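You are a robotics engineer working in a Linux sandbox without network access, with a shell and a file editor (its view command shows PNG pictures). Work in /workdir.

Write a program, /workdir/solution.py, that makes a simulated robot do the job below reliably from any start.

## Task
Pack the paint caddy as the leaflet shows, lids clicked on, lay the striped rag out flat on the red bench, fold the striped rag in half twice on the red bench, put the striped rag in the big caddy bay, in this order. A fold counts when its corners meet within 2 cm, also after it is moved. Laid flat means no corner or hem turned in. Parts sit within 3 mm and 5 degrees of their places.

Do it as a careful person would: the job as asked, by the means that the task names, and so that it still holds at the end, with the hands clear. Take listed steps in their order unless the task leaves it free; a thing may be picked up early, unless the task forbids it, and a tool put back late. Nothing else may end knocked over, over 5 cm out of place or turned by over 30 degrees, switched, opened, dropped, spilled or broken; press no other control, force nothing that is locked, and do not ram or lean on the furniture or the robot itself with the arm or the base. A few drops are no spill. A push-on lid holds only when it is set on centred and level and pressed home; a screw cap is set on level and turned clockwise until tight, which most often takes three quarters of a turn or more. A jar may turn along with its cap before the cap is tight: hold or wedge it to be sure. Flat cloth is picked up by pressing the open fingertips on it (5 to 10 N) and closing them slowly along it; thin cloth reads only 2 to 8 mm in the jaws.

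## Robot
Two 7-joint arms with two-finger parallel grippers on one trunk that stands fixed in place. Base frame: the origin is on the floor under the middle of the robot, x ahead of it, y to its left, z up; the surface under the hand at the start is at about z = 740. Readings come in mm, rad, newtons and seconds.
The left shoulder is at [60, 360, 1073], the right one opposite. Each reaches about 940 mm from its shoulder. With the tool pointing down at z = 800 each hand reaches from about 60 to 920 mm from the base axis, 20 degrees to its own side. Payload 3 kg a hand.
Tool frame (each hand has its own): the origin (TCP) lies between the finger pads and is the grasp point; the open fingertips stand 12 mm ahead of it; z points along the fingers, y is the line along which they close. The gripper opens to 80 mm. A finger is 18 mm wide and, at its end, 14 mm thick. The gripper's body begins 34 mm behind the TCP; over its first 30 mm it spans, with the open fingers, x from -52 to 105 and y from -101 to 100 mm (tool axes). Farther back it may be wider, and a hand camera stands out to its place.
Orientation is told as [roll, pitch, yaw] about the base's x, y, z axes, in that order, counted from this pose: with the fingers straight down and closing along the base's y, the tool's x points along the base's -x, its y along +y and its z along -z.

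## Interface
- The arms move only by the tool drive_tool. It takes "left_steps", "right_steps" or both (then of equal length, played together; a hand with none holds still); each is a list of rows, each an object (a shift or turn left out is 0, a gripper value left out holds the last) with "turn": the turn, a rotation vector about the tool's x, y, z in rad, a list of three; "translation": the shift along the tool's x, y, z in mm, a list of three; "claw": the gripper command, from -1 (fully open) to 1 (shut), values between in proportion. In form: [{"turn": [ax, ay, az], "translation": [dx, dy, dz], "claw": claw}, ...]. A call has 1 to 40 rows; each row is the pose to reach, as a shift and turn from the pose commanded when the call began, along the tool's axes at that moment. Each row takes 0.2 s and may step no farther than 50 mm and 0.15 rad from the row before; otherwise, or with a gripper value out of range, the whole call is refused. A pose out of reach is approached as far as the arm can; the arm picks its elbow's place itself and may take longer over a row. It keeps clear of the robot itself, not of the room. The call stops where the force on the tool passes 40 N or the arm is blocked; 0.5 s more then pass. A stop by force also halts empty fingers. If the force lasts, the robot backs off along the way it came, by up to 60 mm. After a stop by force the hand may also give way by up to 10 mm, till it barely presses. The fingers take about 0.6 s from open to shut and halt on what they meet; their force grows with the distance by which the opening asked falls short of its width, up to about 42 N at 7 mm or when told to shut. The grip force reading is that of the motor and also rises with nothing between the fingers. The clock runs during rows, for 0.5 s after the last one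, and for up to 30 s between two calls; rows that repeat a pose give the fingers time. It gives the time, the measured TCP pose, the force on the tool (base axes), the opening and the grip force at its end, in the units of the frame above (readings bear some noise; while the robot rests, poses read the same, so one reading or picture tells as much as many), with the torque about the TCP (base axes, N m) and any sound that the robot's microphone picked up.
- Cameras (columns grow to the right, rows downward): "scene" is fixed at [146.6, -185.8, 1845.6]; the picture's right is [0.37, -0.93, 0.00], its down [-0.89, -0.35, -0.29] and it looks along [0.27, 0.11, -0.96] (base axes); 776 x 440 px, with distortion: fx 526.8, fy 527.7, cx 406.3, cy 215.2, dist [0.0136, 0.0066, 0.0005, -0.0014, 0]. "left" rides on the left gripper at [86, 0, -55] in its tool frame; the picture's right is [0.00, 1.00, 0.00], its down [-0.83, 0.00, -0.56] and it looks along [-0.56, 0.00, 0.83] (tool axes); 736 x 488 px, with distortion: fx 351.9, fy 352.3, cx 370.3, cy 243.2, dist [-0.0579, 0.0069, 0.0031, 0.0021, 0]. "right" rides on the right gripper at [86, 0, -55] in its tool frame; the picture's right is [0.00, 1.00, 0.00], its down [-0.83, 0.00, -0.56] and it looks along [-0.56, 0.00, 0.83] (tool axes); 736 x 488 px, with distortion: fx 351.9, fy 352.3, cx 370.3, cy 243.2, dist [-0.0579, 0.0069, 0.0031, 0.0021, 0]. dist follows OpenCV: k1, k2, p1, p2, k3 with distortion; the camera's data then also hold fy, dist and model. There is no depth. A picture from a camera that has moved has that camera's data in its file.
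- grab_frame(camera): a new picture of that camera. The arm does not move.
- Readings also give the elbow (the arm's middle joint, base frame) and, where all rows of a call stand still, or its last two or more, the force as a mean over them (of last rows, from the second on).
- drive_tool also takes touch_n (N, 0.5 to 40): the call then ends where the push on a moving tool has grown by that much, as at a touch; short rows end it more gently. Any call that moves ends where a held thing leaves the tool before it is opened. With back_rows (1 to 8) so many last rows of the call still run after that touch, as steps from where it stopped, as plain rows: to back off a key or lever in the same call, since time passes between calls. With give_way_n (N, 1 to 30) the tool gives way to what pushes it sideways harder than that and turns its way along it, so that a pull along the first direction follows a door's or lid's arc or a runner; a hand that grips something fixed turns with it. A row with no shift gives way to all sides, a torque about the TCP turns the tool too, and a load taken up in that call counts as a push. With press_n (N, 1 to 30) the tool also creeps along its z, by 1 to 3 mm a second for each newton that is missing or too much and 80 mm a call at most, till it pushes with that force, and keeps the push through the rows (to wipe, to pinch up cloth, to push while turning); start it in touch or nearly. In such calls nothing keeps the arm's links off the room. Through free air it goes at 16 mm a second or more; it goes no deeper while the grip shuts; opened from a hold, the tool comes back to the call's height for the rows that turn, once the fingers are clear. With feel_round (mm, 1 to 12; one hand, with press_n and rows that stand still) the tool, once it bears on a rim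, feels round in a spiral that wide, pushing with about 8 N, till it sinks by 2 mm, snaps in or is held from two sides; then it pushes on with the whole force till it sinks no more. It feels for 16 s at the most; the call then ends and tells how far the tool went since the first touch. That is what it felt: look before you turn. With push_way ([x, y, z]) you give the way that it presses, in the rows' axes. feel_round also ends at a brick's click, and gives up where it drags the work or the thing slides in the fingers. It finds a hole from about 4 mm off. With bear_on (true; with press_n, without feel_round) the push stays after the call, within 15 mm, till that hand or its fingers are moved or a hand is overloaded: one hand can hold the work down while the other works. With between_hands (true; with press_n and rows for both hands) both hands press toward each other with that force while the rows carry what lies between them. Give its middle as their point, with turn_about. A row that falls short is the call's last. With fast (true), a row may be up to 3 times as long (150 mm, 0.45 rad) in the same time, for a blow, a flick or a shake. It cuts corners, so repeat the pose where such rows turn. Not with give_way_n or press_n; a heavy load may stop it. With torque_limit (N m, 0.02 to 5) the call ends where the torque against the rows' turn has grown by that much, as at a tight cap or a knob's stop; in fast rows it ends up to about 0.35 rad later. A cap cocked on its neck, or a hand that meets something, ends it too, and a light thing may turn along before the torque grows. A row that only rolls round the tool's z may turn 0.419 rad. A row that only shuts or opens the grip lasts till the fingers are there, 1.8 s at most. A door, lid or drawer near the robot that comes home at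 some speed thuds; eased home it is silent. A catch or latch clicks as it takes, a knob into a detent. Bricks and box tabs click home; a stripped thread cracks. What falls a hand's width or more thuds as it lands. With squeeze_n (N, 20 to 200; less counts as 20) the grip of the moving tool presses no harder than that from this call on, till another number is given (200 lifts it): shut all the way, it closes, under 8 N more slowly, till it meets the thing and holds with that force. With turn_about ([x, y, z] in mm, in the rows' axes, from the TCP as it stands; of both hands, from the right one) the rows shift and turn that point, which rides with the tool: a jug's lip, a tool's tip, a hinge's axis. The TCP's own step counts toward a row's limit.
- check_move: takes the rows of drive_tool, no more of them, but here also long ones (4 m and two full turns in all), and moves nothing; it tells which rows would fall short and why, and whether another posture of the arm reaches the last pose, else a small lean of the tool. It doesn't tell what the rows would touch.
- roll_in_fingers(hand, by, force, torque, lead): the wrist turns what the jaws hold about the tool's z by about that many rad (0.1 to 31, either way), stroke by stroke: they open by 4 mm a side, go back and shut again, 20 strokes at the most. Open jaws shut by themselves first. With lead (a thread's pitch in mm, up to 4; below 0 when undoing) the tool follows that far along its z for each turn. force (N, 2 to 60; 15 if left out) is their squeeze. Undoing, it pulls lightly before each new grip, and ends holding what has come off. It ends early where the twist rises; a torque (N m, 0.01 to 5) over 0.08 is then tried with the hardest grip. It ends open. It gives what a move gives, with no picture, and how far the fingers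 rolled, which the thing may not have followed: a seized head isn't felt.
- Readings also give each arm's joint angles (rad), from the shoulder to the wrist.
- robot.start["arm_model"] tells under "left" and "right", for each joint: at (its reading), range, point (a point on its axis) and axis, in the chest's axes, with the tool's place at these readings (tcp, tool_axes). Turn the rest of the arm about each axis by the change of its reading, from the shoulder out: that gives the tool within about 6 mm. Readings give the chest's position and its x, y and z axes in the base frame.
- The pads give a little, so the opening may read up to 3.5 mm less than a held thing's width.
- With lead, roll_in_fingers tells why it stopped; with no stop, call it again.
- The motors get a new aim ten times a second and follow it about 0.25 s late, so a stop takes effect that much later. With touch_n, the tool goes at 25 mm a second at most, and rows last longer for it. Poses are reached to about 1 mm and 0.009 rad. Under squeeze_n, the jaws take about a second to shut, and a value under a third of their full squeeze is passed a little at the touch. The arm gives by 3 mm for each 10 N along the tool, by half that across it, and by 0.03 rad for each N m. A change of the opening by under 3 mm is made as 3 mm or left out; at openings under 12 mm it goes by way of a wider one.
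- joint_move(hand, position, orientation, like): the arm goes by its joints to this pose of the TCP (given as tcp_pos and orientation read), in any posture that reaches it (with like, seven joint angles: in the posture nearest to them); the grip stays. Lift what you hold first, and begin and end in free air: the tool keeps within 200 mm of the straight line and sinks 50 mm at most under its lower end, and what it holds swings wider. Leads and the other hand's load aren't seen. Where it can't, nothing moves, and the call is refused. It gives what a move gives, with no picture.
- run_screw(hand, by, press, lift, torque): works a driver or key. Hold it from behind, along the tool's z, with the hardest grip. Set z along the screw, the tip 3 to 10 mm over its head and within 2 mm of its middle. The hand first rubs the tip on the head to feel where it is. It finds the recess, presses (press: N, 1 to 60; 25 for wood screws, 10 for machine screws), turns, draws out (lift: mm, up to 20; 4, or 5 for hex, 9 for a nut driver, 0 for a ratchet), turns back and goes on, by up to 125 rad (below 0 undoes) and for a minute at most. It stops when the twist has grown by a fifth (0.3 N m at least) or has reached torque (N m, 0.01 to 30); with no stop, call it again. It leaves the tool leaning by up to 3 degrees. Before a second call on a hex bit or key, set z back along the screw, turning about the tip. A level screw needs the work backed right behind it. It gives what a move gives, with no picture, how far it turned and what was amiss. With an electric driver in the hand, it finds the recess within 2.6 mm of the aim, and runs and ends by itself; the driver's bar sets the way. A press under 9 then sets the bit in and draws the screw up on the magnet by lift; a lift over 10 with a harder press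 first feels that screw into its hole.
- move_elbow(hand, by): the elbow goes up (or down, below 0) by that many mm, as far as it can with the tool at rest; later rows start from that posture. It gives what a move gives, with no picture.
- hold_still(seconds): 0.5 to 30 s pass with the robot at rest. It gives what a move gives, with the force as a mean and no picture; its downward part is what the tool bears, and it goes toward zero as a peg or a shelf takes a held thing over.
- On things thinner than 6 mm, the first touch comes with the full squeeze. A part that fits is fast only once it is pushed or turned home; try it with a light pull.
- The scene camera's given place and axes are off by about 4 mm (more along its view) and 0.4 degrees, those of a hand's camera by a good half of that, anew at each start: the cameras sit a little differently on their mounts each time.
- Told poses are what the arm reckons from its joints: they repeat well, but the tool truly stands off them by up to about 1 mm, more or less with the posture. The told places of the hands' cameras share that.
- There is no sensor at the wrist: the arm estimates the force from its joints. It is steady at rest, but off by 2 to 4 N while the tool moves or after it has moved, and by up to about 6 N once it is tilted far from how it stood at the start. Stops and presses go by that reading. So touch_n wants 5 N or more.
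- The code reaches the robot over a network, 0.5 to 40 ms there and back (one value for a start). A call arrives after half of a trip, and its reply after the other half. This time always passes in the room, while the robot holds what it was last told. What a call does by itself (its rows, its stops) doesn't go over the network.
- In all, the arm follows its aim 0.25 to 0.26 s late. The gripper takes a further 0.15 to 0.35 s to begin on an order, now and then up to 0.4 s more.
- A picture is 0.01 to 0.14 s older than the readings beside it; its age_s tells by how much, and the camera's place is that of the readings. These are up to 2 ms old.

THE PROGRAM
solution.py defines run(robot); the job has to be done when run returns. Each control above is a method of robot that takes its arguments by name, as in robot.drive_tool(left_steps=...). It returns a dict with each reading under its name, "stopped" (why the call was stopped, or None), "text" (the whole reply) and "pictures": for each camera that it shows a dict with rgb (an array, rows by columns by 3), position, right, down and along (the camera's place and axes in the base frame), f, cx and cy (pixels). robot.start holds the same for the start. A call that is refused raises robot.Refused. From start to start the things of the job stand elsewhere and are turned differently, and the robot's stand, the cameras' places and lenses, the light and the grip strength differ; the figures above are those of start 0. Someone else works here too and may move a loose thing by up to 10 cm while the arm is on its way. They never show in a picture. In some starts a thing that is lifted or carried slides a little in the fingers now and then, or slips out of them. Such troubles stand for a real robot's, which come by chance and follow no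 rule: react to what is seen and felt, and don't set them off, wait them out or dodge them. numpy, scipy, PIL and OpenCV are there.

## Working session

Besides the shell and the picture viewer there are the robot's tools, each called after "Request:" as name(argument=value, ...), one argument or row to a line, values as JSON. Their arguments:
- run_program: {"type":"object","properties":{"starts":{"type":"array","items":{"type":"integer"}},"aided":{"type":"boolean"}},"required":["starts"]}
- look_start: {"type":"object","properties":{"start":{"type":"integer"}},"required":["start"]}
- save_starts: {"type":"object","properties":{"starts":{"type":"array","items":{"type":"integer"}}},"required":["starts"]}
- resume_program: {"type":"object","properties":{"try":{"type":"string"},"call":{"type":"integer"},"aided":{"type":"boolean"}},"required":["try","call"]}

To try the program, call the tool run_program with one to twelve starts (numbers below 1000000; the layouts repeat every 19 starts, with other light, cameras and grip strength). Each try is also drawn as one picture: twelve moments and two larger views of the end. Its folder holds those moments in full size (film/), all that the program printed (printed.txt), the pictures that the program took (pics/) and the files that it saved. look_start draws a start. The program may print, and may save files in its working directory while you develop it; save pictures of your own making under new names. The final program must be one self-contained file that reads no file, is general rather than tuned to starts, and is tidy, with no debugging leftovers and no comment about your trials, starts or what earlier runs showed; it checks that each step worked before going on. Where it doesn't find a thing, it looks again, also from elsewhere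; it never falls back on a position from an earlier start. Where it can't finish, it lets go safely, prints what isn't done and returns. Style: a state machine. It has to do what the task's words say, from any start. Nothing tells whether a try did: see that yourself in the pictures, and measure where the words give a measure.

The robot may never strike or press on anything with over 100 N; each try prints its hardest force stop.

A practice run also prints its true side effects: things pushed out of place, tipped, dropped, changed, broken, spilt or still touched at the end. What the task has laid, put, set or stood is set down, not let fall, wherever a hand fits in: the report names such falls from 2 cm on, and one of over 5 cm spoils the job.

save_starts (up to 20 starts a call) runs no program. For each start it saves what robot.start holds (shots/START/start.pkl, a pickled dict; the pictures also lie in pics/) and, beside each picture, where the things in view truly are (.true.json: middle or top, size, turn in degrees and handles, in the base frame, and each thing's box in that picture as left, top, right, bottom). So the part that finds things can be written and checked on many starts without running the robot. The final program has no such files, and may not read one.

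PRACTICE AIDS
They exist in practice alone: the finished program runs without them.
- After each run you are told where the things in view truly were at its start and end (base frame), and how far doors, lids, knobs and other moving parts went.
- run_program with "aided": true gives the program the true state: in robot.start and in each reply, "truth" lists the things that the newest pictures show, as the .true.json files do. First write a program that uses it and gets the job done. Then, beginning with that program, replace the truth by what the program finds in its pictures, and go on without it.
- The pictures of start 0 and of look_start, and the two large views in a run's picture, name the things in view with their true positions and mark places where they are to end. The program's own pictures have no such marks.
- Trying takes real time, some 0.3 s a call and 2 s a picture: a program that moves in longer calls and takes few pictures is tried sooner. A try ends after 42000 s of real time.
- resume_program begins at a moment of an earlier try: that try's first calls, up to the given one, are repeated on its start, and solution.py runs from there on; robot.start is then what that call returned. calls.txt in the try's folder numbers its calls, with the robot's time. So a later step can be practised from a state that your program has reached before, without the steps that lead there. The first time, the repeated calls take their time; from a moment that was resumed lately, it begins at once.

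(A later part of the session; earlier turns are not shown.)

```bash
cd /workdir && cat parts/40_pack.py | head -330
```

```text
# ---------------------------------------------------------------- packing the caddy

PARTS = [(kind, paint) for kind in SIZES for paint in PAINTS] + [("brush", None)]
GRIP_POINT = {"pot": np.array([0, 0, 16.0]), "lid": np.array([0, 0, 6.5]), "brush": np.array([-22, 0, 7.5])}
GRIP_WIDTH = {"pot": 52.0, "lid": 58.0, "brush": 16.0}
OPEN_WIDTH = {"pot": JAW, "lid": JAW, "brush": 44.0}
LEANS = (0.0, 0.1, -0.1, 0.2, -0.2, 0.3, -0.3, 0.4, -0.4, 0.5)
SPIRAL = [(0, 0), (0, 0), (1.8, 0), (-1.8, 0), (0, 1.8), (0, -1.8), (3.5, 0), (-3.5, 0)]


def title(name):
    return " ".join(word for word in name[::-1] if word)


def tool_for(load, middle, yaw, axis=UP):
    """The tool's pose that brings a held thing's middle to a place, and its axis to a direction."""
    axes = attitude(yaw)
    now = axes @ load.axes[:, 2]
    axes = turned(unit(np.cross(now, axis)) * math.acos(np.clip(now @ axis, -1, 1))) @ axes
    return middle - axes @ load.middle, axes


def on_its_side(kind, paint, middle, yaw):
    return Thing(kind, paint, middle, turned(UP * yaw) @ turned([0, math.pi / 2, 0]))


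class Packer:
    """The states that put pots, lids and brush into the caddy, in the leaflet's order."""

    def __init__(self, site):
        self.site, self.arms = site, site.arms
        self.name = self.hand = self.load = None
        self.surveys = 0
        self.doubtful = set()
        self.tried = []

    # -- finding things

    def spot(self, views, name, middle, reach):
        """A thing that stands as it should, near this place in some pictures."""
        kind, paint = name
        if kind == "brush":
            z = self.site.ground(middle) if reach < 200 else BENCH_Z
            pose, score = find_pattern(views, BRUSH_PATTERN, z + 14, middle, reach)
            return Thing(kind, paint, at(pose, z + 8), turned(UP * pose[2])) if score > 0.45 else None
        best, top, z = None, 0.5 if kind == "pot" else 0.62, BENCH_Z + 0.7 * SIZES[kind][1]
        for view, xy in [(view, xy) for view in views for xy in paint_spots(view, paint, z, middle, reach)]:
            if not self.site.on_bench(xy, -10) or best and norm(best.middle[:2] - xy) < 25:
                continue
            fits, ground = {}, self.site.ground(xy)
            for shape, (_, height) in SIZES.items():
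                guess = view.onto(view.project(at(xy, z)), ground + 0.7 * height)[0]
                guess = Thing(shape, paint, at(guess, ground + height / 2))
                whole = [v for v in views if v is view or (v.classes_at(guess.outline()) != HIDDEN).mean() > 0.9]
                likeness = Likeness(whole, guess, 66, 2.0)
                thing, score = likeness.fit(guess, shifts(8, *LEVEL), 4)
                fits[shape] = score / len(whole), likeness.quality(thing), thing
            score, quality, thing = fits[kind]
            if score >= max(fit[0] for fit in fits.values()) and quality > top:
                best, top = thing, quality
        return best

    def hide_packed(self, view):
        for name in self.site.packed:
            view.hide(self.site.goal(name).outline())
        for x, _ in HOLES.values():
            view.hide(placed(self.site.caddy, [at(xy, CADDY_TOP) for xy in patch(x - 25, x + 25, -48, -26, 2, 2)]))
        return view

    def survey(self):
        site = self.site
        views = site.overview(self.surveys) + site.overview(self.surveys + 1)
        self.surveys += 2
        if not site.find_furniture(views):
            raise Setback("the bench, the caddy or the leaflet is not to be seen")
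        wanted = [name for name in PARTS if name not in site.packed]
        site.things = {name: thing for name in wanted if (thing := self.spot(views, name, site.bench, 700))}
        self.doubtful |= set(wanted) - set(site.things)
        site.map_bench(views)
        if "right" not in site.mounts:
            site.calibrate_camera("right")
        return State.CHOOSE

    def choose(self):
        site = self.site
        left = [name for name in PARTS if name not in site.packed]
        if not left:
            return State.CHECK_CADDY
        step = [name for name in left if name[0] == left[0][0]]

        def order(name):
            if name in self.doubtful:
                return -1.0
            if 0.0 not in self.leans_at_goal(name):
                return 0.0
            return norm(site.things[name].middle - SHOULDER["right"])

        self.name = min(step, key=order)
        return State.SEARCH if self.name in self.doubtful else State.PICK

    def search(self):
        """Find a thing that was dropped or lost from sight, however it lies."""
        site, (kind, paint) = self.site, self.name
        views = [self.hide_packed(view) for view in site.overview(self.surveys)]
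        self.surveys += 1
        others = [thing for name, thing in site.things.items() if name != self.name and name not in self.doubtful]
        seeds = []
        for view in views:
            for thing in others:
                view.hide(thing.outline())
            if kind == "brush":
                pose, score = find_pattern([view], BRUSH_PATTERN, BENCH_Z + 28, site.bench, 700)
                seeds.append((score, pose[:2]))
                continue
            for xy in paint_spots(view, paint, BENCH_Z + 28, site.bench, 700):
                disc = Grid(xy, 32, 2.0).level(BENCH_Z + 28)
                if site.on_bench(xy, -5):
                    seeds.append((np.mean(view.classes_at(disc) == PAINTS[paint]), xy))
        for _, xy in sorted(seeds, key=lambda seed: -seed[0])[:2]:
            hand = min(HANDS, key=lambda h: abs(stretch(h, at(xy, BENCH_Z)) - 380))
            outward = bearing(xy - SHOULDER[hand][:2])
            views = [self.hide_packed(site.look_at(hand, at(xy, BENCH_Z + 28), 290, attitude(outward, pitch, roll)))
                     for pitch, roll in ((0.75, 0.5), (0.75, -0.5), (0.05, 0.0))]
            for view in views:
                for thing in others:
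                    view.hide(thing.outline())
            thing = self.brush_as_it_lies(views, xy) if kind == "brush" else self.round_as_it_lies(views, xy)
            if thing:
                site.things[self.name] = thing
                self.doubtful.discard(self.name)
                goal = site.goal(self.name)
                if kind == "brush" and self.in_slot(thing):
                    return State.TRIM_BRUSH
                if kind == "pot" and norm(thing.middle - goal.middle) < 4 and thing.tilt < 0.1:
                    return self.packed()
                return State.PICK
        raise Setback(f"the {title(self.name)} is not to be seen")

    def round_as_it_lies(self, views, xy):
        kind, paint = self.name
        (radius, height), ground = SIZES[kind], self.site.ground(xy)
        standing = Thing(kind, paint, at(xy, ground + height / 2))
        guesses = [standing] + [on_its_side(kind, paint, at(xy, ground + radius), k * math.pi / 4) for k in range(8)]
        if kind == "pot":
            guesses.append(standing.moved(np.zeros(3), [math.pi, 0, 0]))
        likeness = Likeness(views, standing, 85, 2.5)
        thing, _ = max((likeness.fit(guess, shifts(12, *np.eye(3)) + turns(0.3, *np.eye(3)), 3) for guess in guesses),
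                       key=lambda fit: fit[1])
        likeness = Likeness(views, thing, 56, 1.2)
        thing, _ = likeness.fit(thing, shifts(3, *np.eye(3)) + turns(0.08, *np.eye(3)), 3)
        if likeness.quality(thing) < 0.55:
            return None
        axis = thing.axes[:, 2] * (-1 if kind == "lid" and thing.axes[2, 2] < 0 else 1)
        tilt = math.acos(np.clip(axis[2], -1, 1))
        resting = round(tilt / (math.pi / 2)) * math.pi / 2
        tilt = resting if abs(tilt - resting) < 0.15 else tilt
        return Thing(kind, paint, thing.middle, turned(UP * bearing(axis)) @ turned([0, tilt, 0]))

    @staticmethod
    def brush_as_it_lies(views, xy):
        def score(change):
            trial = thing.moved(change[:3], change[3:])
            return sum(weight * table[view.classes_at(trial.middle + np.column_stack(
                [points, np.full(len(points), 6.0)]) @ trial.axes.T)].mean()
                       for view in views for points, table, weight in BRUSH_PATTERN)

        (pose, _), z = max(((find_pattern(views, BRUSH_PATTERN, z + 6, xy, 60), z)
                            for z in BENCH_Z + np.arange(8, 90, 12)), key=lambda found: found[0][1])
        thing = Thing("brush", None, at(pose, z), turned(UP * pose[2]))
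        change, top = climb(score, np.zeros(6), shifts(6, *np.eye(3)) + turns(0.12, UP, thing.axes[:, 1]), 4)
        whole = len(views) * sum(weight for _, _, weight in BRUSH_PATTERN)
        return thing.moved(change[:3], change[3:]) if top > 0.45 * whole else None

    def in_slot(self, brush):
        goal = self.site.goal(brush.name)
        off = (brush.middle - goal.middle) @ goal.axes
        return abs(off[1]) < 9 and abs(off[2]) < 6 and brush.axes[:, 0] @ goal.axes[:, 0] > 0.985

    # -- planning grips

    def leans_at_goal(self, name):
        """The leans of the right hand with which it can put a thing in its place."""
        goal = self.site.goal(name)
        place = goal.middle + goal.axes @ GRIP_POINT[name[0]]
        leans = [lean for lean in LEANS if all(
            in_reach("right", place + UP * rise, attitude(self.site.caddy[2], lean)) for rise in (0, 40, 90))]
        return [lean for lean in leans if abs(lean - leans[0]) < 0.11]

    def best_grip(self, hand, thing, leans, spare=0.0):
        """The clearest pose in which a hand can take a thing, leaning by one of these angles."""
        points = self.site.obstacles(thing.name)
        points = np.vstack([points[np.linalg.norm((points - thing.middle)[:, :2], axis=1) < 260], np.zeros(3)])
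        opening, best, top = OPEN_WIDTH[thing.kind], None, -np.inf
        spins = (0.0,) if thing.kind == "brush" else np.arange(32) * math.pi / 16
        for lean in leans:
            for spin in spins:
                axes = thing.axes @ attitude(spin, lean)
                place = thing.middle + thing.axes @ (GRIP_POINT[thing.kind] * (abs(lean) < 1))
                rise = self.site.ground(thing.middle) + 2 - lowest_of_hand(place, axes, opening)
                if thing.middle[2] > self.site.ground(thing.middle) and rise > 0:
                    place = place + UP * rise
                if axes[2, 2] > -0.45 or rise > 9 and thing.middle[2] > self.site.ground(thing.middle):
                    continue
                if not (in_reach(hand, place, axes, spare) and in_reach(hand, place + 90 * UP, axes)):
                    continue
                room = clearance(place, axes, opening, points)
                merit = min(room, 12) - 30 * abs(lean) - 3 * abs(angles(hand, place, axes)[0][0])
                merit -= 8 * sum(h == hand and norm(p - place) < 25 and norm(turn_between(a, axes)) < 0.4
                                 for h, p, a in self.tried)
                if merit > top and (room > 0 or thing.tilt < 0.7 or abs(lean) > 1):
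                    best, top = (place, axes), merit
        return best

    def plan(self, thing):
        """Which hand takes a thing and how, and whether it can go straight to its place from there."""
        failures = sum(hand == "right" and norm(place - thing.middle) < 45 for hand, place, _ in self.tried)
        nearer = sorted(HANDS, key=lambda hand: stretch(hand, thing.middle))
        if thing.tilt < 0.7 and thing.middle[1] < 260 and (failures < 2 or nearer[0] == "right"):
            grip = self.best_grip("right", thing, self.leans_at_goal(thing.name), 15)
            if grip:
                return "right", grip, True
        reverse = Thing(thing.kind, thing.paint, thing.middle - 44 * thing.axes[:, 0], thing.axes @ turned(UP * math.pi))
        ways = [(thing, LEANS), (thing, (-0.55, -0.65)), (thing, (-1.57, -1.3, -1.1, -2.1, -2.5, -2.6))]
        for shape, leans in [(thing, LEANS), (reverse, LEANS)] if thing.kind == "brush" else ways:
            for hand in nearer:
                grip = self.best_grip(hand, shape, leans)
                if grip and (grip[1][2, 2] < -0.9 or self.arms.allows(hand, self.site.way(hand, *grip))):
                    return hand, grip, False
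        raise Setback(f"the {title(thing.name)} is out of reach")

    # -- taking and carrying

    def pick(self):
        site, arms, name = self.site, self.arms, self.name
        kind = name[0]
        for _ in range(5):
            thing = site.things[name]
            hand, (place, axes), direct = self.plan(thing)
            rise = thing.outline()[:, 2].max() + 16 + TIP - place[2] + (45 if kind == "brush" else 0)
            self.tried.append((hand, place, axes))
            site.go(hand, place + UP * rise, axes, opening=OPEN_WIDTH[kind])
            seen = self.see_again(hand, thing)
            if seen is None:
                self.tried.pop()
                self.look_around(hand, thing)
                continue
            site.things[name] = seen
            turn = seen.axes @ thing.axes.T
            place, axes = seen.middle + turn @ (place - thing.middle), turn @ axes
            arms.move(hand, at(place, seen.outline()[:, 2].max() + 4 + TIP), axes)
            if arms.move(hand, place, touch_n=9) and arms.place(hand)[2] > place[2] + 4:
                raise Setback(f"the fingers met something on their way to the {title(name)}")
            if not self.between_fingers(hand, seen):
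                self.look_around(hand, seen)
                continue
            arms.jaws([hand], [GRIP_WIDTH[kind] + 4, max(GRIP_WIDTH[kind] - 10, 0)])
            self.hand, self.load = hand, seen.held(*arms.pose(hand))
            self.load.middle[1] -= (self.load.middle + self.load.axes @ GRIP_POINT[kind])[1]
            self.check_grip()
            self.tried.pop()
            del site.things[name]
            return {"pot": State.SEAT_POT, "lid": State.FIT_LID, "brush": State.LAY_BRUSH}[kind] if direct else State.SET_DOWN
        raise Setback(f"the {title(name)} was not where it had been seen")

    def see_again(self, hand, thing):
        """The thing as a close picture shows it, if it still lies about where it did."""
        view = self.site.look(hand)
        if thing.kind == "brush":
            z, yaw = thing.middle[2], bearing(thing.axes[:, 0])
            pose, score = match_pattern([view], BRUSH_PATTERN, z + 6, thing.middle, 12,
                                        yaw + np.radians(np.arange(-5, 5.1, 0.5)), 1.0)
            if thing.tilt > 0.06:
                return thing if score > 0.2 else None
            pose, _, agreement = fit_edges(view, pose, BRUSH_EDGES + [0, 0, z, 0, 0])
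            seen = Thing("brush", None, at(pose, z), turned(UP * pose[2]))
            return seen if score > 0.45 and agreement > 0.6 and norm(seen.middle - thing.middle) < 11 else None
        likeness = Likeness([view], thing, 62, 1.6)
        seen, _ = likeness.fit(thing, shifts(4, *LEVEL), 2)
        seen, agreement = seen.snapped(view, shifts(1, *LEVEL))
        sure = likeness.quality(seen) > 0.45 and agreement > 0.35
        return seen if sure and norm(seen.middle - thing.middle) < 14 else None

    def between_fingers(self, hand, thing):
        view = self.site.look(hand)
        if thing.kind == "brush":
            handle = thing.middle + np.outer(np.linspace(-70, -10, 12), thing.axes[:, 0]) + 5 * UP
            ferrule = view.classes_at(thing.middle + np.outer([29, 32, 35], thing.axes[:, 0]) + 7 * UP)
            return (view.classes_at(handle) == RED).mean() > 0.4 or (ferrule == WHITE).any() or fit_edges(
                view, np.array([*thing.middle[:2], bearing(thing.axes[:, 0])]),
                BRUSH_EDGES + [0, 0, thing.middle[2], 0, 0])[1][1] > 10
        seen, agreement = thing.snapped(view, shifts(1, *LEVEL))
        return agreement > 0.3 and norm(seen.middle - thing.middle) < 4.5

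    def look_around(self, hand, thing):
        """Rise and look for a thing that is no longer where it was."""
        outward = bearing(thing.middle - SHOULDER[hand])
        view = self.site.look_at(hand, thing.middle + at(40 * heading(outward), 0), 370, attitude(outward, 0.2))
        seen = self.spot([self.hide_packed(view)], thing.name, thing.middle, 150)
        if seen is None:
            raise Setback(f"the {title(thing.name)} is no longer where it was")
        self.site.things[thing.name] = seen

    def holding(self):
        return self.load is not None and -5 < self.arms.width(self.hand) - GRIP_WIDTH[self.load.kind] < 5

    def check_grip(self):
        if not self.holding():
            raise Setback(f"the {title(self.name)} is not in the fingers")

    def see_load(self, view):
        """Note from a picture how a pot or lid sits in the fingers; it may have slid."""
        self.check_grip()
        place, axes = self.arms.pose(self.hand)
        thing = self.load.carried(place, axes)
        if thing.kind == "brush":
            return thing
        freedoms = shifts(1, *axes.T) + turns(0.02, axes[:, 1])
        seen, agreement = thing.snapped(view, freedoms)
        if agreement < 0.7:
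            steps = shifts(4, axes[:, 0], axes[:, 2], view.axes[2]) + turns(0.1, axes[:, 1])
            rough, _ = Likeness([view], thing, 62, 1.5).fit(thing, steps, 3)
            guesses = [rough] + [thing.moved(*np.split(sign * 1.5 * step, 2)) for step in steps for sign in (-1, 1)]
            seen, agreement = max([(seen, agreement)] + [guess.snapped(view, freedoms) for guess in guesses],
                                  key=lambda fit: fit[1])
        level, level_agreement = thing.snapped(view, shifts(1, *LEVEL))
        if level_agreement > agreement - 0.08:
            seen, agreement = level, level_agreement
        if agreement > 0.45:
```

```bash
cd /workdir && sed -n 330,570p parts/40_pack.py; cat parts/90_main.py
```

```text
        if agreement > 0.45:
            self.load = seen.held(place, axes)
        return self.load.carried(place, axes)

    def release(self, rise):
        place = self.arms.aim[self.hand][0]
        self.arms.jaws([self.hand], [min(self.arms.width(self.hand) + (8 if self.name[0] == "brush" else 20), JAW)])
        self.load = None
        self.arms.move(self.hand, place + UP * rise)

    def resting_poses(self):
        """Free places on the bench, the best first, where the held thing can be put for its next grip."""
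        site, hand, load = self.site, self.hand, self.load
        grid, kind = site.grid, load.kind
        free = site.bare.copy()
        if hand == "left":
            seen = site.look("right").classes_at(grid.level(BENCH_Z))
            in_sight = ndimage.distance_transform_edt(ndimage.binary_closing(np.isin(seen, BARE))) * grid.cell
        else:
            in_sight = np.zeros(free.shape)
        for thing in site.things.values():
            free[tuple(np.round((thing.outline()[:, :2] - grid.origin) / grid.cell).astype(int).T)] = False
        room = ndimage.distance_transform_edt(free & (site.beside_caddy(grid.xy) > 6)) * grid.cell
        spans = {h: stretch(h, grid.level(BENCH_Z + 20)) for h in HANDS}
        merit = np.minimum(room, 140 if kind == "brush" else 77) + 0.4 * np.minimum(in_sight, 40) - 0.05 * abs(spans["right"] - 450)
        for _, place, _ in self.tried:
            merit -= 30 * (np.linalg.norm(grid.xy - place[:2], axis=2) < 50)
        merit[(room < 42) | (spans[hand] > WRIST_FAR + 30) | (site.beside_leaflet(grid.xy) < 110)] = -np.inf
        upright = load.axes[2, 2] < -0.7
        while merit.max() > -np.inf:
            xy = grid.xy[np.unravel_index(merit.argmax(), merit.shape)]
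            merit[np.linalg.norm(grid.xy - xy, axis=2) < 25] = -np.inf
            for yaw in (0.0, -0.6, 0.6, -1.2, 1.2, -1.8, 1.8, -2.4, 2.4, 3.1):
                if upright:
                    height = BRUSH_THICK if kind == "brush" else SIZES[kind][1]
                    place, axes = tool_for(load, at(xy, BENCH_Z + height / 2), yaw)
                else:
                    axis = unit(at(attitude(yaw) @ load.axes[:, 2], 0))
                    place, axes = tool_for(load, at(xy, BENCH_Z + SIZES[kind][0]), yaw, axis)
                thing = load.carried(place, axes)
                if not (in_reach(hand, place, axes, 10) and in_reach(hand, place + 90 * UP, axes)
                        and grid.read(room, thing.outline()).min() > 10
                        and clearance(place, axes, OPEN_WIDTH[kind], site.obstacles()) > 6):
                    continue
                if upright:
                    if xy[1] < 250 and self.best_grip("right", thing, self.leans_at_goal(thing.name), 25):
                        yield place, axes
                    if kind != "brush":
                        break
                elif any(stretch(h, thing.middle) < 520 and thing.axes[:2, 2] @ unit(xy - SHOULDER[h][:2]) > 0.85
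                         and self.best_grip(h, thing, (-0.55,), 25) for h in HANDS):
                    yield place, axes

    def set_down(self):
        """Put the held thing on the bench, where it can be gripped as its place in the caddy needs."""
        site, arms, hand = self.site, self.arms, self.hand
        for place, axes in self.resting_poses():
            self.tried.append((hand, place, axes))
            aim = self.load.carried(place, axes)
            site.go(hand, place + 22 * UP, axes, self.load)
            self.see_load(site.look(hand))
            place, axes = tool_for(self.load, aim.middle, bearing(axes[:, 1]) - math.pi / 2, aim.axes[:, 2])
            if norm(turn_between(axes, arms.aim[hand][1])) > 0.03:
                arms.move(hand, place + 15 * UP, axes)
            touched = arms.move(hand, at(arms.aim[hand][0], place[2] - 12), speed=15, touch_n=6)
            if touched and arms.place(hand)[2] < place[2] + min(5 * len(self.tried), 14):
                self.tried.pop()
                site.things[self.name] = aim
                self.release(aim.outline()[:, 2].max() + 15 + TIP - arms.place(hand)[2])
                return State.PICK
            raise Setback(f"the {title(self.name)} did not come to rest on the bench")
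        raise Setback(f"there is no room to set the {title(self.name)} down")

    # -- putting things in their places

    def bring_over(self, rise, offset=(0, 0)):
        """Hold the thing this high over its place, as a close picture shows both; gives the pose that seats it."""
        site, arms = self.site, self.arms

        def seat():
            goal = site.goal(self.name)
            skew = bearing(FINGERS_DOWN @ self.load.axes[:, 0]) if self.name[0] == "brush" else 0.0
            return tool_for(self.load, goal.middle + goal.axes @ at(offset, 0), site.caddy[2] - skew)

        unmoved = False
        for _ in range(4):
            place, axes = seat()
            if norm((place - arms.aim["right"][0])[:2]) > 8:
                site.go("right", place + UP * rise, axes, self.load)
            else:
                arms.travel({"right": [(at(arms.aim["right"][0], place[2] + rise), axes), (place + UP * rise, axes)]})
            view = site.look("right")
            if site.confirm_caddy(view, self.see_load(view)) or unmoved:
                return seat()
            unmoved = self.find_caddy_again() < 2.5
        raise Setback("the caddy is not where it had been seen")

    def find_caddy_again(self):
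        """Rise over the big bay to see the whole caddy; tells how far it has moved."""
        site, before = self.site, self.site.caddy
        place = at(placed(before, (-20, 70)), BENCH_Z + 330)
        place[0] = np.clip(place[0] + 40, 450, 640)
        self.arms.travel({"right": self.arms.route("right", place, self.arms.aim["right"][1], BENCH_Z + 170)})
        view = site.look("right")
        if self.load:
            view.hide(self.load.carried(*self.arms.pose("right")).outline())
        for name in site.packed:
            view.hide(site.goal(name).outline())
        pose, score = find_pattern([view], CADDY_PATTERN, CADDY_TOP, before, 160)
        if score < 0.3:
            raise Setback("the caddy is not to be seen")
        pose = fit_edges(view, pose, CADDY_EDGES)[0]
        moved = norm((pose - before) * (1, 1, 150))
        if moved > 2.5:
            site.caddy = pose
        return moved

    def lower(self, place, axes, start, touch):
        """Line up over a pose and go down till something is felt; tells how far above the pose that was."""
        arms = self.arms
        for height in (start + 2, start):
            here, aim = arms.place("right"), arms.aim["right"][0]
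            if height > start or norm((place - here)[:2]) > 0.7:
                arms.move("right", at(aim + place - here, place[2] + height), axes)
        arms.move("right", at(arms.aim["right"][0], place[2] - 8), touch_n=touch)
        self.check_grip()
        return arms.place("right")[2] - place[2]

    def seat_pot(self):
        for attempt, offset in enumerate(SPIRAL):
            if attempt == 2:
                self.find_caddy_again()
            place, axes = self.bring_over(44, offset)
            if self.lower(place, axes, 35, 8) < 6:
                self.release(60)
                if not self.is_in_place(self.site.look("right"), self.name):
                    self.doubtful.add(self.name)
                    raise Setback(f"the {title(self.name)} does not show in its hole")
                return self.packed()
        raise Setback(f"the {title(self.name)} does not go into its hole")

    def fit_lid(self):
        arms = self.arms
        arms.heard = ""
        for attempt, offset in enumerate(SPIRAL):
            if attempt == 2:
                self.find_caddy_again()
            place, axes = self.bring_over(24, offset)
            above = self.lower(place, axes, 16, 6)
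            if above < -6:
                raise Setback(f"there is no pot under the {title(self.name)}")
            for force in (16, 30) if above < 6.5 else ():
                if not self.clicked():
                    arms.jaws(["right"], [None] * 3, press_n=force)
            if self.clicked():
                state = self.packed()
                self.release(40)
                return state
        raise Setback(f"the {title(self.name)} does not click on")

    def clicked(self):
        return "snap" in self.arms.heard or "click" in self.arms.heard

    def lay_brush(self):
        """The fingers are wider than the slot, so they let go with their tips at its rim."""
        place, axes = self.bring_over(38)
        rim = CADDY_TOP + 0.5 - lowest_of_hand(place, axes, GRIP_WIDTH["brush"])
        self.lower(place + UP * (rim + 8), axes, 2, 6)
        self.release(50)
        return State.TRIM_BRUSH

    def trim_brush(self):
        """Measure how the brush lies in its slot, and slide it to its place under a fingertip."""
        site, arms = self.site, self.arms
        site.things.pop(self.name, None)
        self.doubtful.add(self.name)
        for _ in range(6):
            goal = site.goal(self.name)
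            view = site.look_at("right", goal.middle + goal.axes @ (25, 15, 0), 270, attitude(site.caddy[2], 0.5))
            if not site.confirm_caddy(view):
                self.find_caddy_again()
                continue
            pose, score = match_pattern([view], BRUSH_PATTERN, goal.middle[2] + 6, goal.middle, 36,
                                        site.caddy[2] + np.radians(np.arange(-8, 8.1, 0.5)), 1.0)
            pose, _, agreement = fit_edges(view, pose, BRUSH_EDGES + [0, 0, goal.middle[2], 0, 0])
            off, skew = within(site.caddy, pose[:2]) - SLOT_MIDDLE, wrap(pose[2] - site.caddy[2])
            if score < 0.6 or agreement < 0.4 or abs(off[1]) > 9:
                raise Setback("the brush does not lie in its slot")
            if norm(off) < 1.9 and abs(skew) < math.radians(2.5):
                return self.packed()
            lengthwise = abs(off[0]) > max(abs(off[1]), 40 * abs(skew))
            spot = 42.0 if lengthwise or abs(off[1] + 42 * skew) > 0.6 * abs(off[1] - 68 * skew) else -68.0
            shift = goal.axes @ ((-off[0], 0, 0) if lengthwise else (0, -off[1] - spot * skew, 0))
            axes = attitude(site.caddy[2], self.leans_at_goal(("lid", "green" if spot < 0 else "yellow"))[0])
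            place = at(placed(pose, (spot, 0)), CADDY_TOP) - TIP * axes[:, 2]
            site.go("right", place + 14 * UP, axes, opening=0)
            arms.move("right", place - 8 * UP, touch_n=5)
            arms.move("right", arms.aim["right"][0] + shift + 0.4 * unit(shift), speed=10, press_n=5)
            arms.move("right", arms.aim["right"][0] + 50 * UP)
        raise Setback("the brush does not come to its place")

    def is_in_place(self, view, name):
        goal = self.site.goal(name)
        seen, agreement = goal.snapped(view, shifts(1, *LEVEL), CADDY_TOP + 2)
        return agreement > 0.35 and norm(seen.middle - goal.middle) < 3.5

    def packed(self):
        self.site.packed.add(self.name)
        self.site.things.pop(self.name, None)
        self.doubtful.discard(self.name)
        self.tried.clear()
        return State.CHOOSE

    def check_caddy(self):
        site = self.site
        view = site.look_at("right", at(placed(site.caddy, (30, -60)), CADDY_TOP), 340, attitude(site.caddy[2], 0.45))
        if not site.confirm_caddy(view):
            raise Setback("the caddy has moved")
        amiss = {("lid", paint) for paint in PAINTS if not self.is_in_place(view, ("lid", paint))}
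        if amiss:
            raise Setback("not seen in place: " + ", ".join(map(title, amiss)))
        return State.READ_RAG

    def recover(self):
        """After a setback: put down what is still held, else rise clear and look at everything anew."""
        if self.holding():
            self.arms.move(self.hand, self.arms.aim[self.hand][0] + 25 * UP)
            return State.SET_DOWN
        if self.load is not None:
            self.doubtful.add(self.name)
            self.load = None
        self.site.retreat()
        return State.SURVEY

    def let_go(self):
        """Lower what is still held till it rests on something, and open the fingers."""
        if self.holding():
            self.arms.move(self.hand, at(self.arms.aim[self.hand][0], BENCH_Z), touch_n=6)
            self.release(70)


# ---------------------------------------------------------------- the job

RAG_STEPS = ("laid out flat", "folded once", "folded twice", "in the big bay")
MOST_SETBACKS, MOST_STEPS = 24, 160


def run_states(robot, steps, state):
    """Go from state to state till one is reached that is not among these steps."""
    setbacks = 0
    for _ in range(MOST_STEPS):
        if state not in steps:
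            return state
        try:
            state = steps[state]()
        except (Setback, robot.Refused) as trouble:
            print(f"Setback in {state.name}: {trouble}")
            setbacks += 1
            state = State.RECOVER if setbacks < MOST_SETBACKS else State.GIVE_UP
    return State.GIVE_UP


def give_up(robot, packer, folder):
    """Put down what is held, take the hands away and tell what is left undone."""
    for step in (packer.let_go, folder.recover):
        try:
            step()
        except (Setback, robot.Refused) as trouble:
            print(f"Setback while letting go: {trouble}")
    undone = [f"the {title(name)} is not in its place" for name in PARTS if name not in packer.site.packed]
    undone += [f"the rag is not {step}" for step in RAG_STEPS[folder.done:]]
    print("Not done: " + "; ".join(undone) + ".")


def run(robot):
    site = Workplace(robot)
    packer, folder = Packer(site), Folder(site)
    packing = {State.SURVEY: packer.survey, State.CHOOSE: packer.choose, State.SEARCH: packer.search,
               State.PICK: packer.pick, State.SET_DOWN: packer.set_down, State.SEAT_POT: packer.seat_pot,
               State.FIT_LID: packer.fit_lid, State.LAY_BRUSH: packer.lay_brush, State.TRIM_BRUSH: packer.trim_brush,
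               State.CHECK_CADDY: packer.check_caddy, State.RECOVER: packer.recover}
    folding = {State.READ_RAG: folder.read_rag, State.HANG_RAG: folder.hang_rag, State.SPAN_RAG: folder.span_rag,
               State.SPREAD_RAG: folder.spread_rag, State.FOLD_ONCE: folder.fold_once,
               State.FOLD_TWICE: folder.fold_twice, State.STOW_RAG: folder.stow_rag,
               State.CHECK_BAY: folder.check_bay, State.RECOVER: folder.recover}
    state = run_states(robot, packing, State.SURVEY)
    state = run_states(robot, folding, state)
    if state is State.DONE:
        print("Done: the caddy is packed, and the rag lies folded in its big bay.")
    else:
        give_up(robot, packer, folder)
```

```bash
cd /workdir && cat parts/45_cloth.py && sed -n 1,260p parts/50_rag.py
```

```text
# ---------------------------------------------------------------- seeing the rag

RAG_LONG, RAG_SHORT = 429.0, 292.0
QUADRANTS = np.array([(-1, -1), (1, -1), (1, 1), (-1, 1)])


def tint(colours, channel):
    """How far red outweighs another channel."""
    return (colours[..., 0] - colours[..., channel]) / (colours[..., 0] + colours[..., channel] + 1e-3)


class Outline:
    """The rag's shape from above: of the cells that look like cloth, the patch with the most stripes."""

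    def __init__(self, grid, cloth, blue, shown):
        blobs, count = ndimage.label(ndimage.binary_opening(cloth & shown, np.ones((2, 2))))
        striped = ndimage.sum_labels(blue & (blobs > 0), blobs, np.arange(count + 1)) * grid.cell ** 2
        if striped.max() < 150:
            raise Setback("the rag is not to be seen")
        self.grid = grid
        self.mask = ndimage.binary_fill_holes(blobs == striped.argmax())
        self.blue = blue & self.mask
        contours = cv2.findContours(self.mask.astype(np.uint8), cv2.RETR_EXTERNAL, cv2.CHAIN_APPROX_NONE)[0]
        cells = tuple(max(contours, key=len)[:, 0, ::-1].T)
        self.points = grid.xy[cells]
        self.cut = ndimage.binary_dilation(~shown, iterations=3)[cells]
        self.middle = grid.xy[self.mask].mean(axis=0)
        self.area = self.mask.sum() * grid.cell ** 2

    def corners(self, yaw=None):
        """Where its four straightened sides meet, in the order of QUADRANTS for a frame at about this yaw.

        Without a yaw, the frame's y runs along the longer sides.
        """
        middle, size, degrees = cv2.minAreaRect(self.points.astype(np.float32))
        turn = math.radians(degrees) + (math.pi / 2 if size[0] > size[1] else 0.0)
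        turn = wrap(turn, math.pi) if yaw is None else yaw + wrap(turn - yaw, math.pi / 2)
        lines = []
        for angle in turn + np.arange(-2, 2) * math.pi / 2:
            out, along = within(np.array([*middle, angle]), self.points).T
            side = (out > out.max() - 30) & (abs(along) < 0.85 * along.max())
            slope, offset = least_squares(lambda line: line[0] * along[side] + line[1] - out[side] if side.any() else 0,
                                          (0.0, out.max() - 3), loss="soft_l1").x
            normal = heading(angle) - np.clip(slope, -0.3, 0.3) * heading(angle + math.pi / 2)
            lines.append([*normal, normal @ middle + offset + self.grid.cell / 2])
        meeting = np.stack([lines, np.roll(lines, -1, axis=0)], axis=1)
        return np.linalg.solve(meeting[..., :2], meeting[..., 2:])[..., 0]

    def gaps(self, spots):
        """How far the outline stays from each of these spots."""
        return np.linalg.norm(self.points - spots[:, None], axis=2).min(axis=1)

    def near(self, spot, reach):
        return np.linalg.norm(self.grid.xy - spot, axis=2) < reach

    def inward(self, tip):
        return unit(self.grid.xy[self.mask & self.near(tip, 45)].mean(axis=0) - tip)

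    def tips(self):
        """Where the outline comes to a point, those most like a corner first."""
        disc = cv2.getStructuringElement(cv2.MORPH_ELLIPSE, (int(22 / self.grid.cell) * 2 + 1,) * 2).astype(np.float32)
        filled = self.grid.read(cv2.filter2D(self.mask.astype(np.float32), -1, disc / disc.sum()), self.points)
        pointed = (filled == ndimage.minimum_filter1d(filled, 31, mode="wrap")) & (filled < 0.47)
        pointed &= ~ndimage.maximum_filter1d(self.cut, 9, mode="wrap")
        merit = np.linalg.norm(self.points - self.middle, axis=1) / 1500 - filled
        return self.points[pointed][np.argsort(-merit[pointed])]

    def stripes(self, spot, reach):
        """The direction of the stripes near a spot; they run along the rag's long sides."""
        slope_x, slope_y = np.gradient(cv2.GaussianBlur(self.blue.astype(np.float32), (0, 0), 1.5))
        return heading(np.angle(((slope_x + 1j * slope_y)[self.near(spot, reach)] ** 2).sum()) / 2 + math.pi / 2)

    def pattern(self, frame, reach):
        """A pattern, in this frame, by which to find again the part of the outline near the frame's x axis."""
        local = within(frame, self.grid.xy)
        depth = ndimage.distance_transform_edt(self.mask) + ndimage.distance_transform_edt(~self.mask)
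        band = (depth * self.grid.cell < 9) & (abs(local[..., 1]) < reach)
        return [(local[band & self.mask][::3], NOT_BARE, 1.0), (local[band & ~self.mask][::3], votes(BARE), 1.0)]


def side_lengths(corners):
    """Lengths of the two sides along x, and of the two along y."""
    return np.linalg.norm(np.roll(corners, -1, axis=0) - corners, axis=1).reshape(2, 2).T


def between(right, left):
    """The frame midway between two spots whose y axis runs from the first to the second."""
    return np.array([*(right + left)[:2] / 2, wrap(bearing(left - right) - math.pi / 2)])


def rag_on_bench(site, views):
    grid = Grid(site.bench, 640, 2.0)
    cells = grid.level(BENCH_Z + 3)
    seen = np.array([view.classes_at(cells) for view in views])
    redness = np.array([tint(view.colours_at(cells), 1) for view in views])
    shown = (seen != HIDDEN) & site.on_bench(cells, 8)
    if not np.isin(seen[shown], BARE).any():
        raise Setback("the bench is not to be seen")
    bare = shown & (redness > 0.58 * np.median(redness[shown & np.isin(seen, BARE)]))
    return Outline(grid, ~bare.any(axis=0), (seen == BLUE).any(axis=0), shown.any(axis=0))


def rag_in_bay(site, view):
    grid = Grid(placed(site.caddy, BAY_MIDDLE), 260, 1.5)
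    cells = grid.level(CADDY_FLOOR + 5)
    seen, warmth = view.classes_at(cells), tint(view.colours_at(cells), 2)
    rim = placed(site.caddy, [[at(BAY_MIDDLE + xy, CADDY_TOP) for xy in border(*(BAY_HALF + 3), 20)]])
    shown = (seen != HIDDEN) & (within(site.caddy, grid.xy)[..., 1] > BAY_MIDDLE[1] - BAY_HALF[1] - 10)
    return Outline(grid, warmth < 0.72 * np.median(tint(view.colours_at(rim), 2)), seen == BLUE, shown)


# ---------------------------------------------------------------- handling the rag
# Work with both hands is planned in a frame that has the left hand on its +y side. A lane is such a frame on
# free bench; a path lists (distance still to go along its x, height of the hands, roll of the hands).

PINCH_Z, CLEAR_Z = BENCH_Z + 19, BENCH_Z + 290
PINCH_FORCE = 8.0
TRAIL_PATH = [(550, 1255, 0), (490, 1230, 0), (90, 830, 0), (0, 800, 0)]
SPAN_PATH = [(300, 1020, 0), (280, 990, 0), (80, 800, 0), (0, 765, 0)]
HALVE_PATH = [(275, 965, 0), (205, 930, 0), (25, 785, 0), (0, 765, 0)]
QUARTER_PATH = [(195, 890, 0), (130, 860, 0), (20, 783, 0), (0, 767, 0)]
# Into the bay: (y in the caddy's frame, height, roll of the hand).
STOW_PATH = [(289, 762, 0.0), (239, 790, -0.25), (184, 815, -0.45), (114, 815, -0.45), (60, 790, -0.25), (15, 774, -0.3)]
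CORNER_GRIP = np.array([16.0, 13.0])
FOLDED_SIZES = [(RAG_SHORT, RAG_LONG + 3), (RAG_LONG / 2 + 6, RAG_SHORT + 3), (RAG_LONG / 2 + 6, RAG_SHORT / 2 + 3)]
FOLDED_SLACK = [14, 18, 18]
QUARTER_HANDS, QUARTER_OPENING = 2, 70.0
STOW_GRIP, STOW_OPENING, STOW_ANCHOR = 8.0, 44.0, 1.0


def pair(gap, lean=0.0):
    """Both hands back to back on a frame's y axis, closing along its x."""
    return {hand: (np.array([0, SIDE[hand] * gap / 2, 0]), attitude(-SIDE[hand] * math.pi / 2, -lean)) for hand in HANDS}


def alone(hand, roll=0.0):
    """One hand at a frame's origin, closing along its y."""
    return {hand: (np.zeros(3), attitude(0.0, 0.0, roll))}


def shifted(poses, frame, shift):
    """Poses of hands, given in a frame and shifted in it, in the base frame."""
    return {hand: (placed(frame, place + shift), turned(UP * frame[2]) @ axes) for hand, (place, axes) in poses.items()}


def leeway(place):
    """How far a hand may lean to gain reach; the higher it is, the farther."""
    return np.interp(place[2] - BENCH_Z, (70, 190, 310, 400), (0.0, 0.45, 0.45, 0.95))


def eased(hand, place, axes):
    """High over the bench, a hand leans away from its shoulder if it needs to for its reach."""
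    hinge = unit(np.cross(place - SHOULDER[hand], UP))
    for _ in range(round(leeway(place) / 0.025)):
        if stretch(hand, place, axes) > WRIST_FAR - 10:
            axes = turned(0.025 * hinge) @ axes
    return place, axes


def subframe(frame, x, y, yaw=0.0):
    return np.array([*placed(frame, (x, y)), frame[2] + yaw])


def widened(grips, gain):
    return {hand: (place + (0, SIDE[hand] * gain / 2, 0), axes) for hand, (place, axes) in grips.items()}


def along(grips, lane, way, path):
    """The stations of hands that follow a path on a lane, this way along its x."""
    return [shifted({hand: (place, turned([0, way * roll, 0]) @ axes) for hand, (place, axes) in grips.items()},
                    lane, (-way * togo, 0, z)) for togo, z, roll in path]


class Folder:
    """The states that lay the rag out flat, fold it twice and put it in the big bay."""

    def __init__(self, site):
        self.site, self.arms = site, site.arms
        self.spot = self.outline = self.corners = self.yaw = None
        self.way, self.edge = 1.0, RAG_LONG
        self.tips = []
        self.held_at = np.zeros(2)
        self.hangs = self.short_hangs = self.spreads = self.folds = self.done = 0

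    # -- looking

    def blanked(self, hand, view):
        """A hand's picture without the caddy, the leaflet and the other arm."""
        self.site.hide_caddy(view)
        self.site.hide_leaflet(view)
        place, axes = self.arms.pose(OTHER[hand])
        hull = place + HAND_HULL @ axes.T
        view.hide(hull)
        view.hide(np.vstack([hull[-4:], hull[-4:] - hull[-4:].mean(axis=0) + self.arms.reading[OTHER[hand] + "_elbow"]]))
        return view

    def see(self, hand, spot, distance):
        """The rag's outline near a spot; where part of it is out of sight, the hand looks again from elsewhere."""
        views = []
        for yaw in (0.0, 0.6, -0.6):
            target = at(spot + 0.2 * distance * heading(yaw), BENCH_Z)
            views.append(self.blanked(hand, self.site.look_at(hand, target, distance, attitude(yaw, 0.5))))
            self.outline = rag_on_bench(self.site, views)
            spot = self.spot = self.outline.middle
            if self.site.busy or not self.outline.cut.any():
                break
        return self.outline

    # -- planning and moving

    def can_pinch(self, poses):
        points = self.site.obstacles()
        return all(in_reach(hand, place, axes, 4) and clearance(place, axes, 46, points) > 2
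                   for hand, (place, axes) in poses.items())

    def lane(self, footprint, stations, yaws):
        """A frame in which a footprint lies on free bench and the hands can take their stations, or None.

        The first of the yaws, and a place in line with the bay, are preferred.
        """
        site = self.site
        spots = Grid(site.bench, 640, 10.0).xy.reshape(-1, 2)
        spots = np.pad(spots[site.room(spots) > 0], ((0, 0), (0, 1)))
        best, least = None, np.inf
        for yaw in yaws:
            turn = np.array([0, 0, yaw])
            covered = spots[:, None, :2] + placed(turn, footprint)
            margins = [site.room(covered).min(axis=1) - 2]
            for hand, (place, axes) in [pose for poses in stations for pose in shifted(poses, turn, 0).items()]:
                span = stretch(hand, spots + place, axes)
                room = site.above_furniture(spots[:, None] + place + HAND_HULL @ axes.T).min(axis=1)
                margins.append(np.min([WRIST_FAR + 145 * leeway(place) - span, span - WRIST_NEAR - 15, room - 2], axis=0))
            cost = np.exp(-np.maximum(margins + 2 * margins[:1], 0) / 20).sum(axis=0) + 0.6 * abs(yaw - yaws[0])
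            cost += abs(within(site.caddy, covered.mean(axis=1))[:, 0]) / 500
            cost[np.min(margins, axis=0) < 0] = np.inf
            if cost.min() < least:
                best, least = np.array([*spots[cost.argmin(), :2], yaw]), cost.min()
        return best

    def follow(self, stations, **options):
        return self.arms.travel({hand: [eased(hand, *poses[hand]) for poses in stations]
                                 for hand in stations[0]}, **options)

    def closing_in(self, frame, gap, lean):
        """Stations high over a frame that take the hands from side by side to close together on its y axis."""
        return [shifted(pair(gap + share * (320 - gap), lean), subframe(frame, 0, 0, -share * frame[2]), (0, 0, CLEAR_Z))
                for share in (1.0, 0.75, 0.5, 0.25, 0.0)]

    def approach(self, poses, opening):
        routes = {hand: self.site.way(hand, place + 90 * UP, axes) for hand, (place, axes) in poses.items()}
        self.arms.travel(routes, opening=opening)

    def close_in(self, frame, gap, lean, opening):
        stations = self.closing_in(frame, gap, lean)
        self.arms.travel({hand: self.site.way(hand, *pose) for hand, pose in stations[0].items()}, opening=opening)
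        self.follow(stations[1:])

    def pinch(self, poses, opening, anchor=(0, 0)):
        """Press the open fingertips on the cloth and close them; a finger on the anchor's side stays where it is."""
        arms = self.arms
        self.follow([shifted(poses, np.zeros(3), 22 * UP)], opening=opening)
        self.follow([poses], touch_n=10)
        arms.jaws(list(poses), [opening] * 3, press_n=PINCH_FORCE)
        gaps = [opening] * 3 + [*np.linspace(opening, 13, int(opening / 6)), 0, 0, 0, 0]
        lagging = [opening, *gaps[:-4], 6, 6, 6]
        self.site.busy += list(poses)
        arms.play({hand: [(arms.aim[hand][0] + at(anchor, 0) * (opening - lag) / 2, axes, gap)
                          for gap, lag in zip(gaps if any(anchor) else gaps[:-2], lagging)]
                   for hand, (_, axes) in poses.items()}, press_n=PINCH_FORCE)
        self.check_hold()

    def holds(self, hand):
        return 0.7 < self.arms.width(hand) < 25

    def check_hold(self):
        for hand in self.site.busy:
            if not self.holds(hand):
                raise Setback(f"the rag is not in the {hand} hand")

    def drape(self, frame, ways, path, size, yaws, rise, later=lambda way: [], span=None):
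        """Lift the rag off a frame, turn with it to a free lane, and lay it down along that; gives the lane.

        The lane also suits the stations of later work. With a span, the hands draw the held edge taut first.
        """
        arms, hands = self.arms, self.site.busy
        grips = {hand: (at(within(frame, arms.aim[hand][0]), 0), turned(-UP * frame[2]) @ arms.aim[hand][1])
                 for hand in hands}
        slack = span - norm(grips["left"][0] - grips["right"][0]) if span else 0.0
        for way in ways:
            footprint = border(size[0] / 2, size[1] / 2, 9) + (way * (20 - size[0] / 2), 0)
            lane = self.lane(footprint, along(widened(grips, slack), np.zeros(3), way, path) + later(way), yaws)
            if lane is not None:
                break
        else:
            raise Setback("there is no room for the rag on the bench")
        self.spot, self.held_at = placed(lane, footprint.mean(axis=0)), lane[:2]
        start = along(grips, lane, way, path)[0]
        before, after = (angles(hands[0], *poses[hands[0]])[0][0] for poses in (arms.aim, start))
        change = subframe(lane, -way * path[0][0], 0) - frame
        change[2] = after - before + wrap(change[2] - after + before)
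        self.follow([shifted(grips, frame + share * change, (0, 0, rise + share * (path[0][1] - rise)))
                     for share in np.arange(6) / 6] + [start], speed=180)
        self.check_hold()
        if span:
            grips = widened(grips, self.pull_taut(slack))
        self.follow(along(grips, lane, way, path[1:]), speed=140)
        self.check_hold()
        return lane

    def pull_taut(self, slack):
        """Draw the hands apart till the edge between them is straight; tells by how much."""
        arms = self.arms
        before = arms.aim["left"][0] - arms.aim["right"][0]

        def spread(by, **options):
            return self.follow([{hand: (place + SIDE[hand] * unit(before) * by / 2, axes)
                                 for hand, (place, axes) in arms.aim.items()}], **options)

        spread(-8)
        if not spread(max(slack, 0) + 42, speed=10, touch_n=5):
            raise Setback("the rag's edge does not come taut")
        spread(-6)
        return max(norm(arms.aim["left"][0] - arms.aim["right"][0]) - norm(before), 0.0)

    def let_go(self, opening=40, exits=((0, 0, 90),), keep=()):
        arms, hands = self.arms, [hand for hand in self.site.busy if hand not in keep]
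        self.site.busy = list(keep)
        arms.jaws(hands, [opening])
        self.follow([{hand: (arms.aim[hand][0] + step, arms.aim[hand][1]) for hand in hands} for step in exits], speed=90)

    def set_aside(self):
        """Put down on free bench whatever of the rag the hands hold."""
        places = [self.arms.aim[hand][0] for hand in HANDS[::-1] if hand in self.site.busy]
        frame = between(*places) if len(places) == 2 else at(places[0], 0)
        height = max(places[0][2], BENCH_Z + 240)
        self.drape(frame, [-1], [(60, height, 0), (0, BENCH_Z + 45, 0)], (260, 400), (0.0, -0.5, 0.5), height)
        self.let_go(JAW)

    # -- seeing how far the work has come

    def read_rag(self):
        """See how the rag lies, and go on from there."""
        site = self.site
        site.clutter = np.zeros((0, 3))
        if "left" not in site.mounts:
            site.mounts["left"] = np.zeros(6)
            site.calibrate_camera("left")
        if self.spot is None:
            if self.hangs and self.part_in_bay() is not None:
                return State.CHECK_BAY
            views = [self.blanked(hand, view) for hand, view in zip(HANDS, site.overview(self.hangs + 1))]
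            self.spot = rag_on_bench(site, views).middle
        self.see("left", self.spot, (470, 340, 290)[self.folds])
        if self.is_neat():
            self.done = self.folds + 1
            return (State.FOLD_ONCE, State.FOLD_TWICE, State.STOW_RAG)[self.folds]
        self.done = self.folds = 0
        if self.spreads < 4 and self.outline.area > 0.7 * RAG_LONG * RAG_SHORT and self.take_edge():
            return State.SPREAD_RAG
        self.tips = []
        return State.HANG_RAG

    def is_neat(self):
        """Whether the outline is the oblong that the folds made so far should give."""
        self.corners = self.outline.corners(self.yaw if self.folds else None)
        size = np.array(FOLDED_SIZES[self.folds])
        return (abs(side_lengths(self.corners) - size[:, None]).max() < FOLDED_SLACK[self.folds]
                and self.outline.gaps(self.corners).max() < 16 and self.outline.area > 0.93 * size.prod())
```

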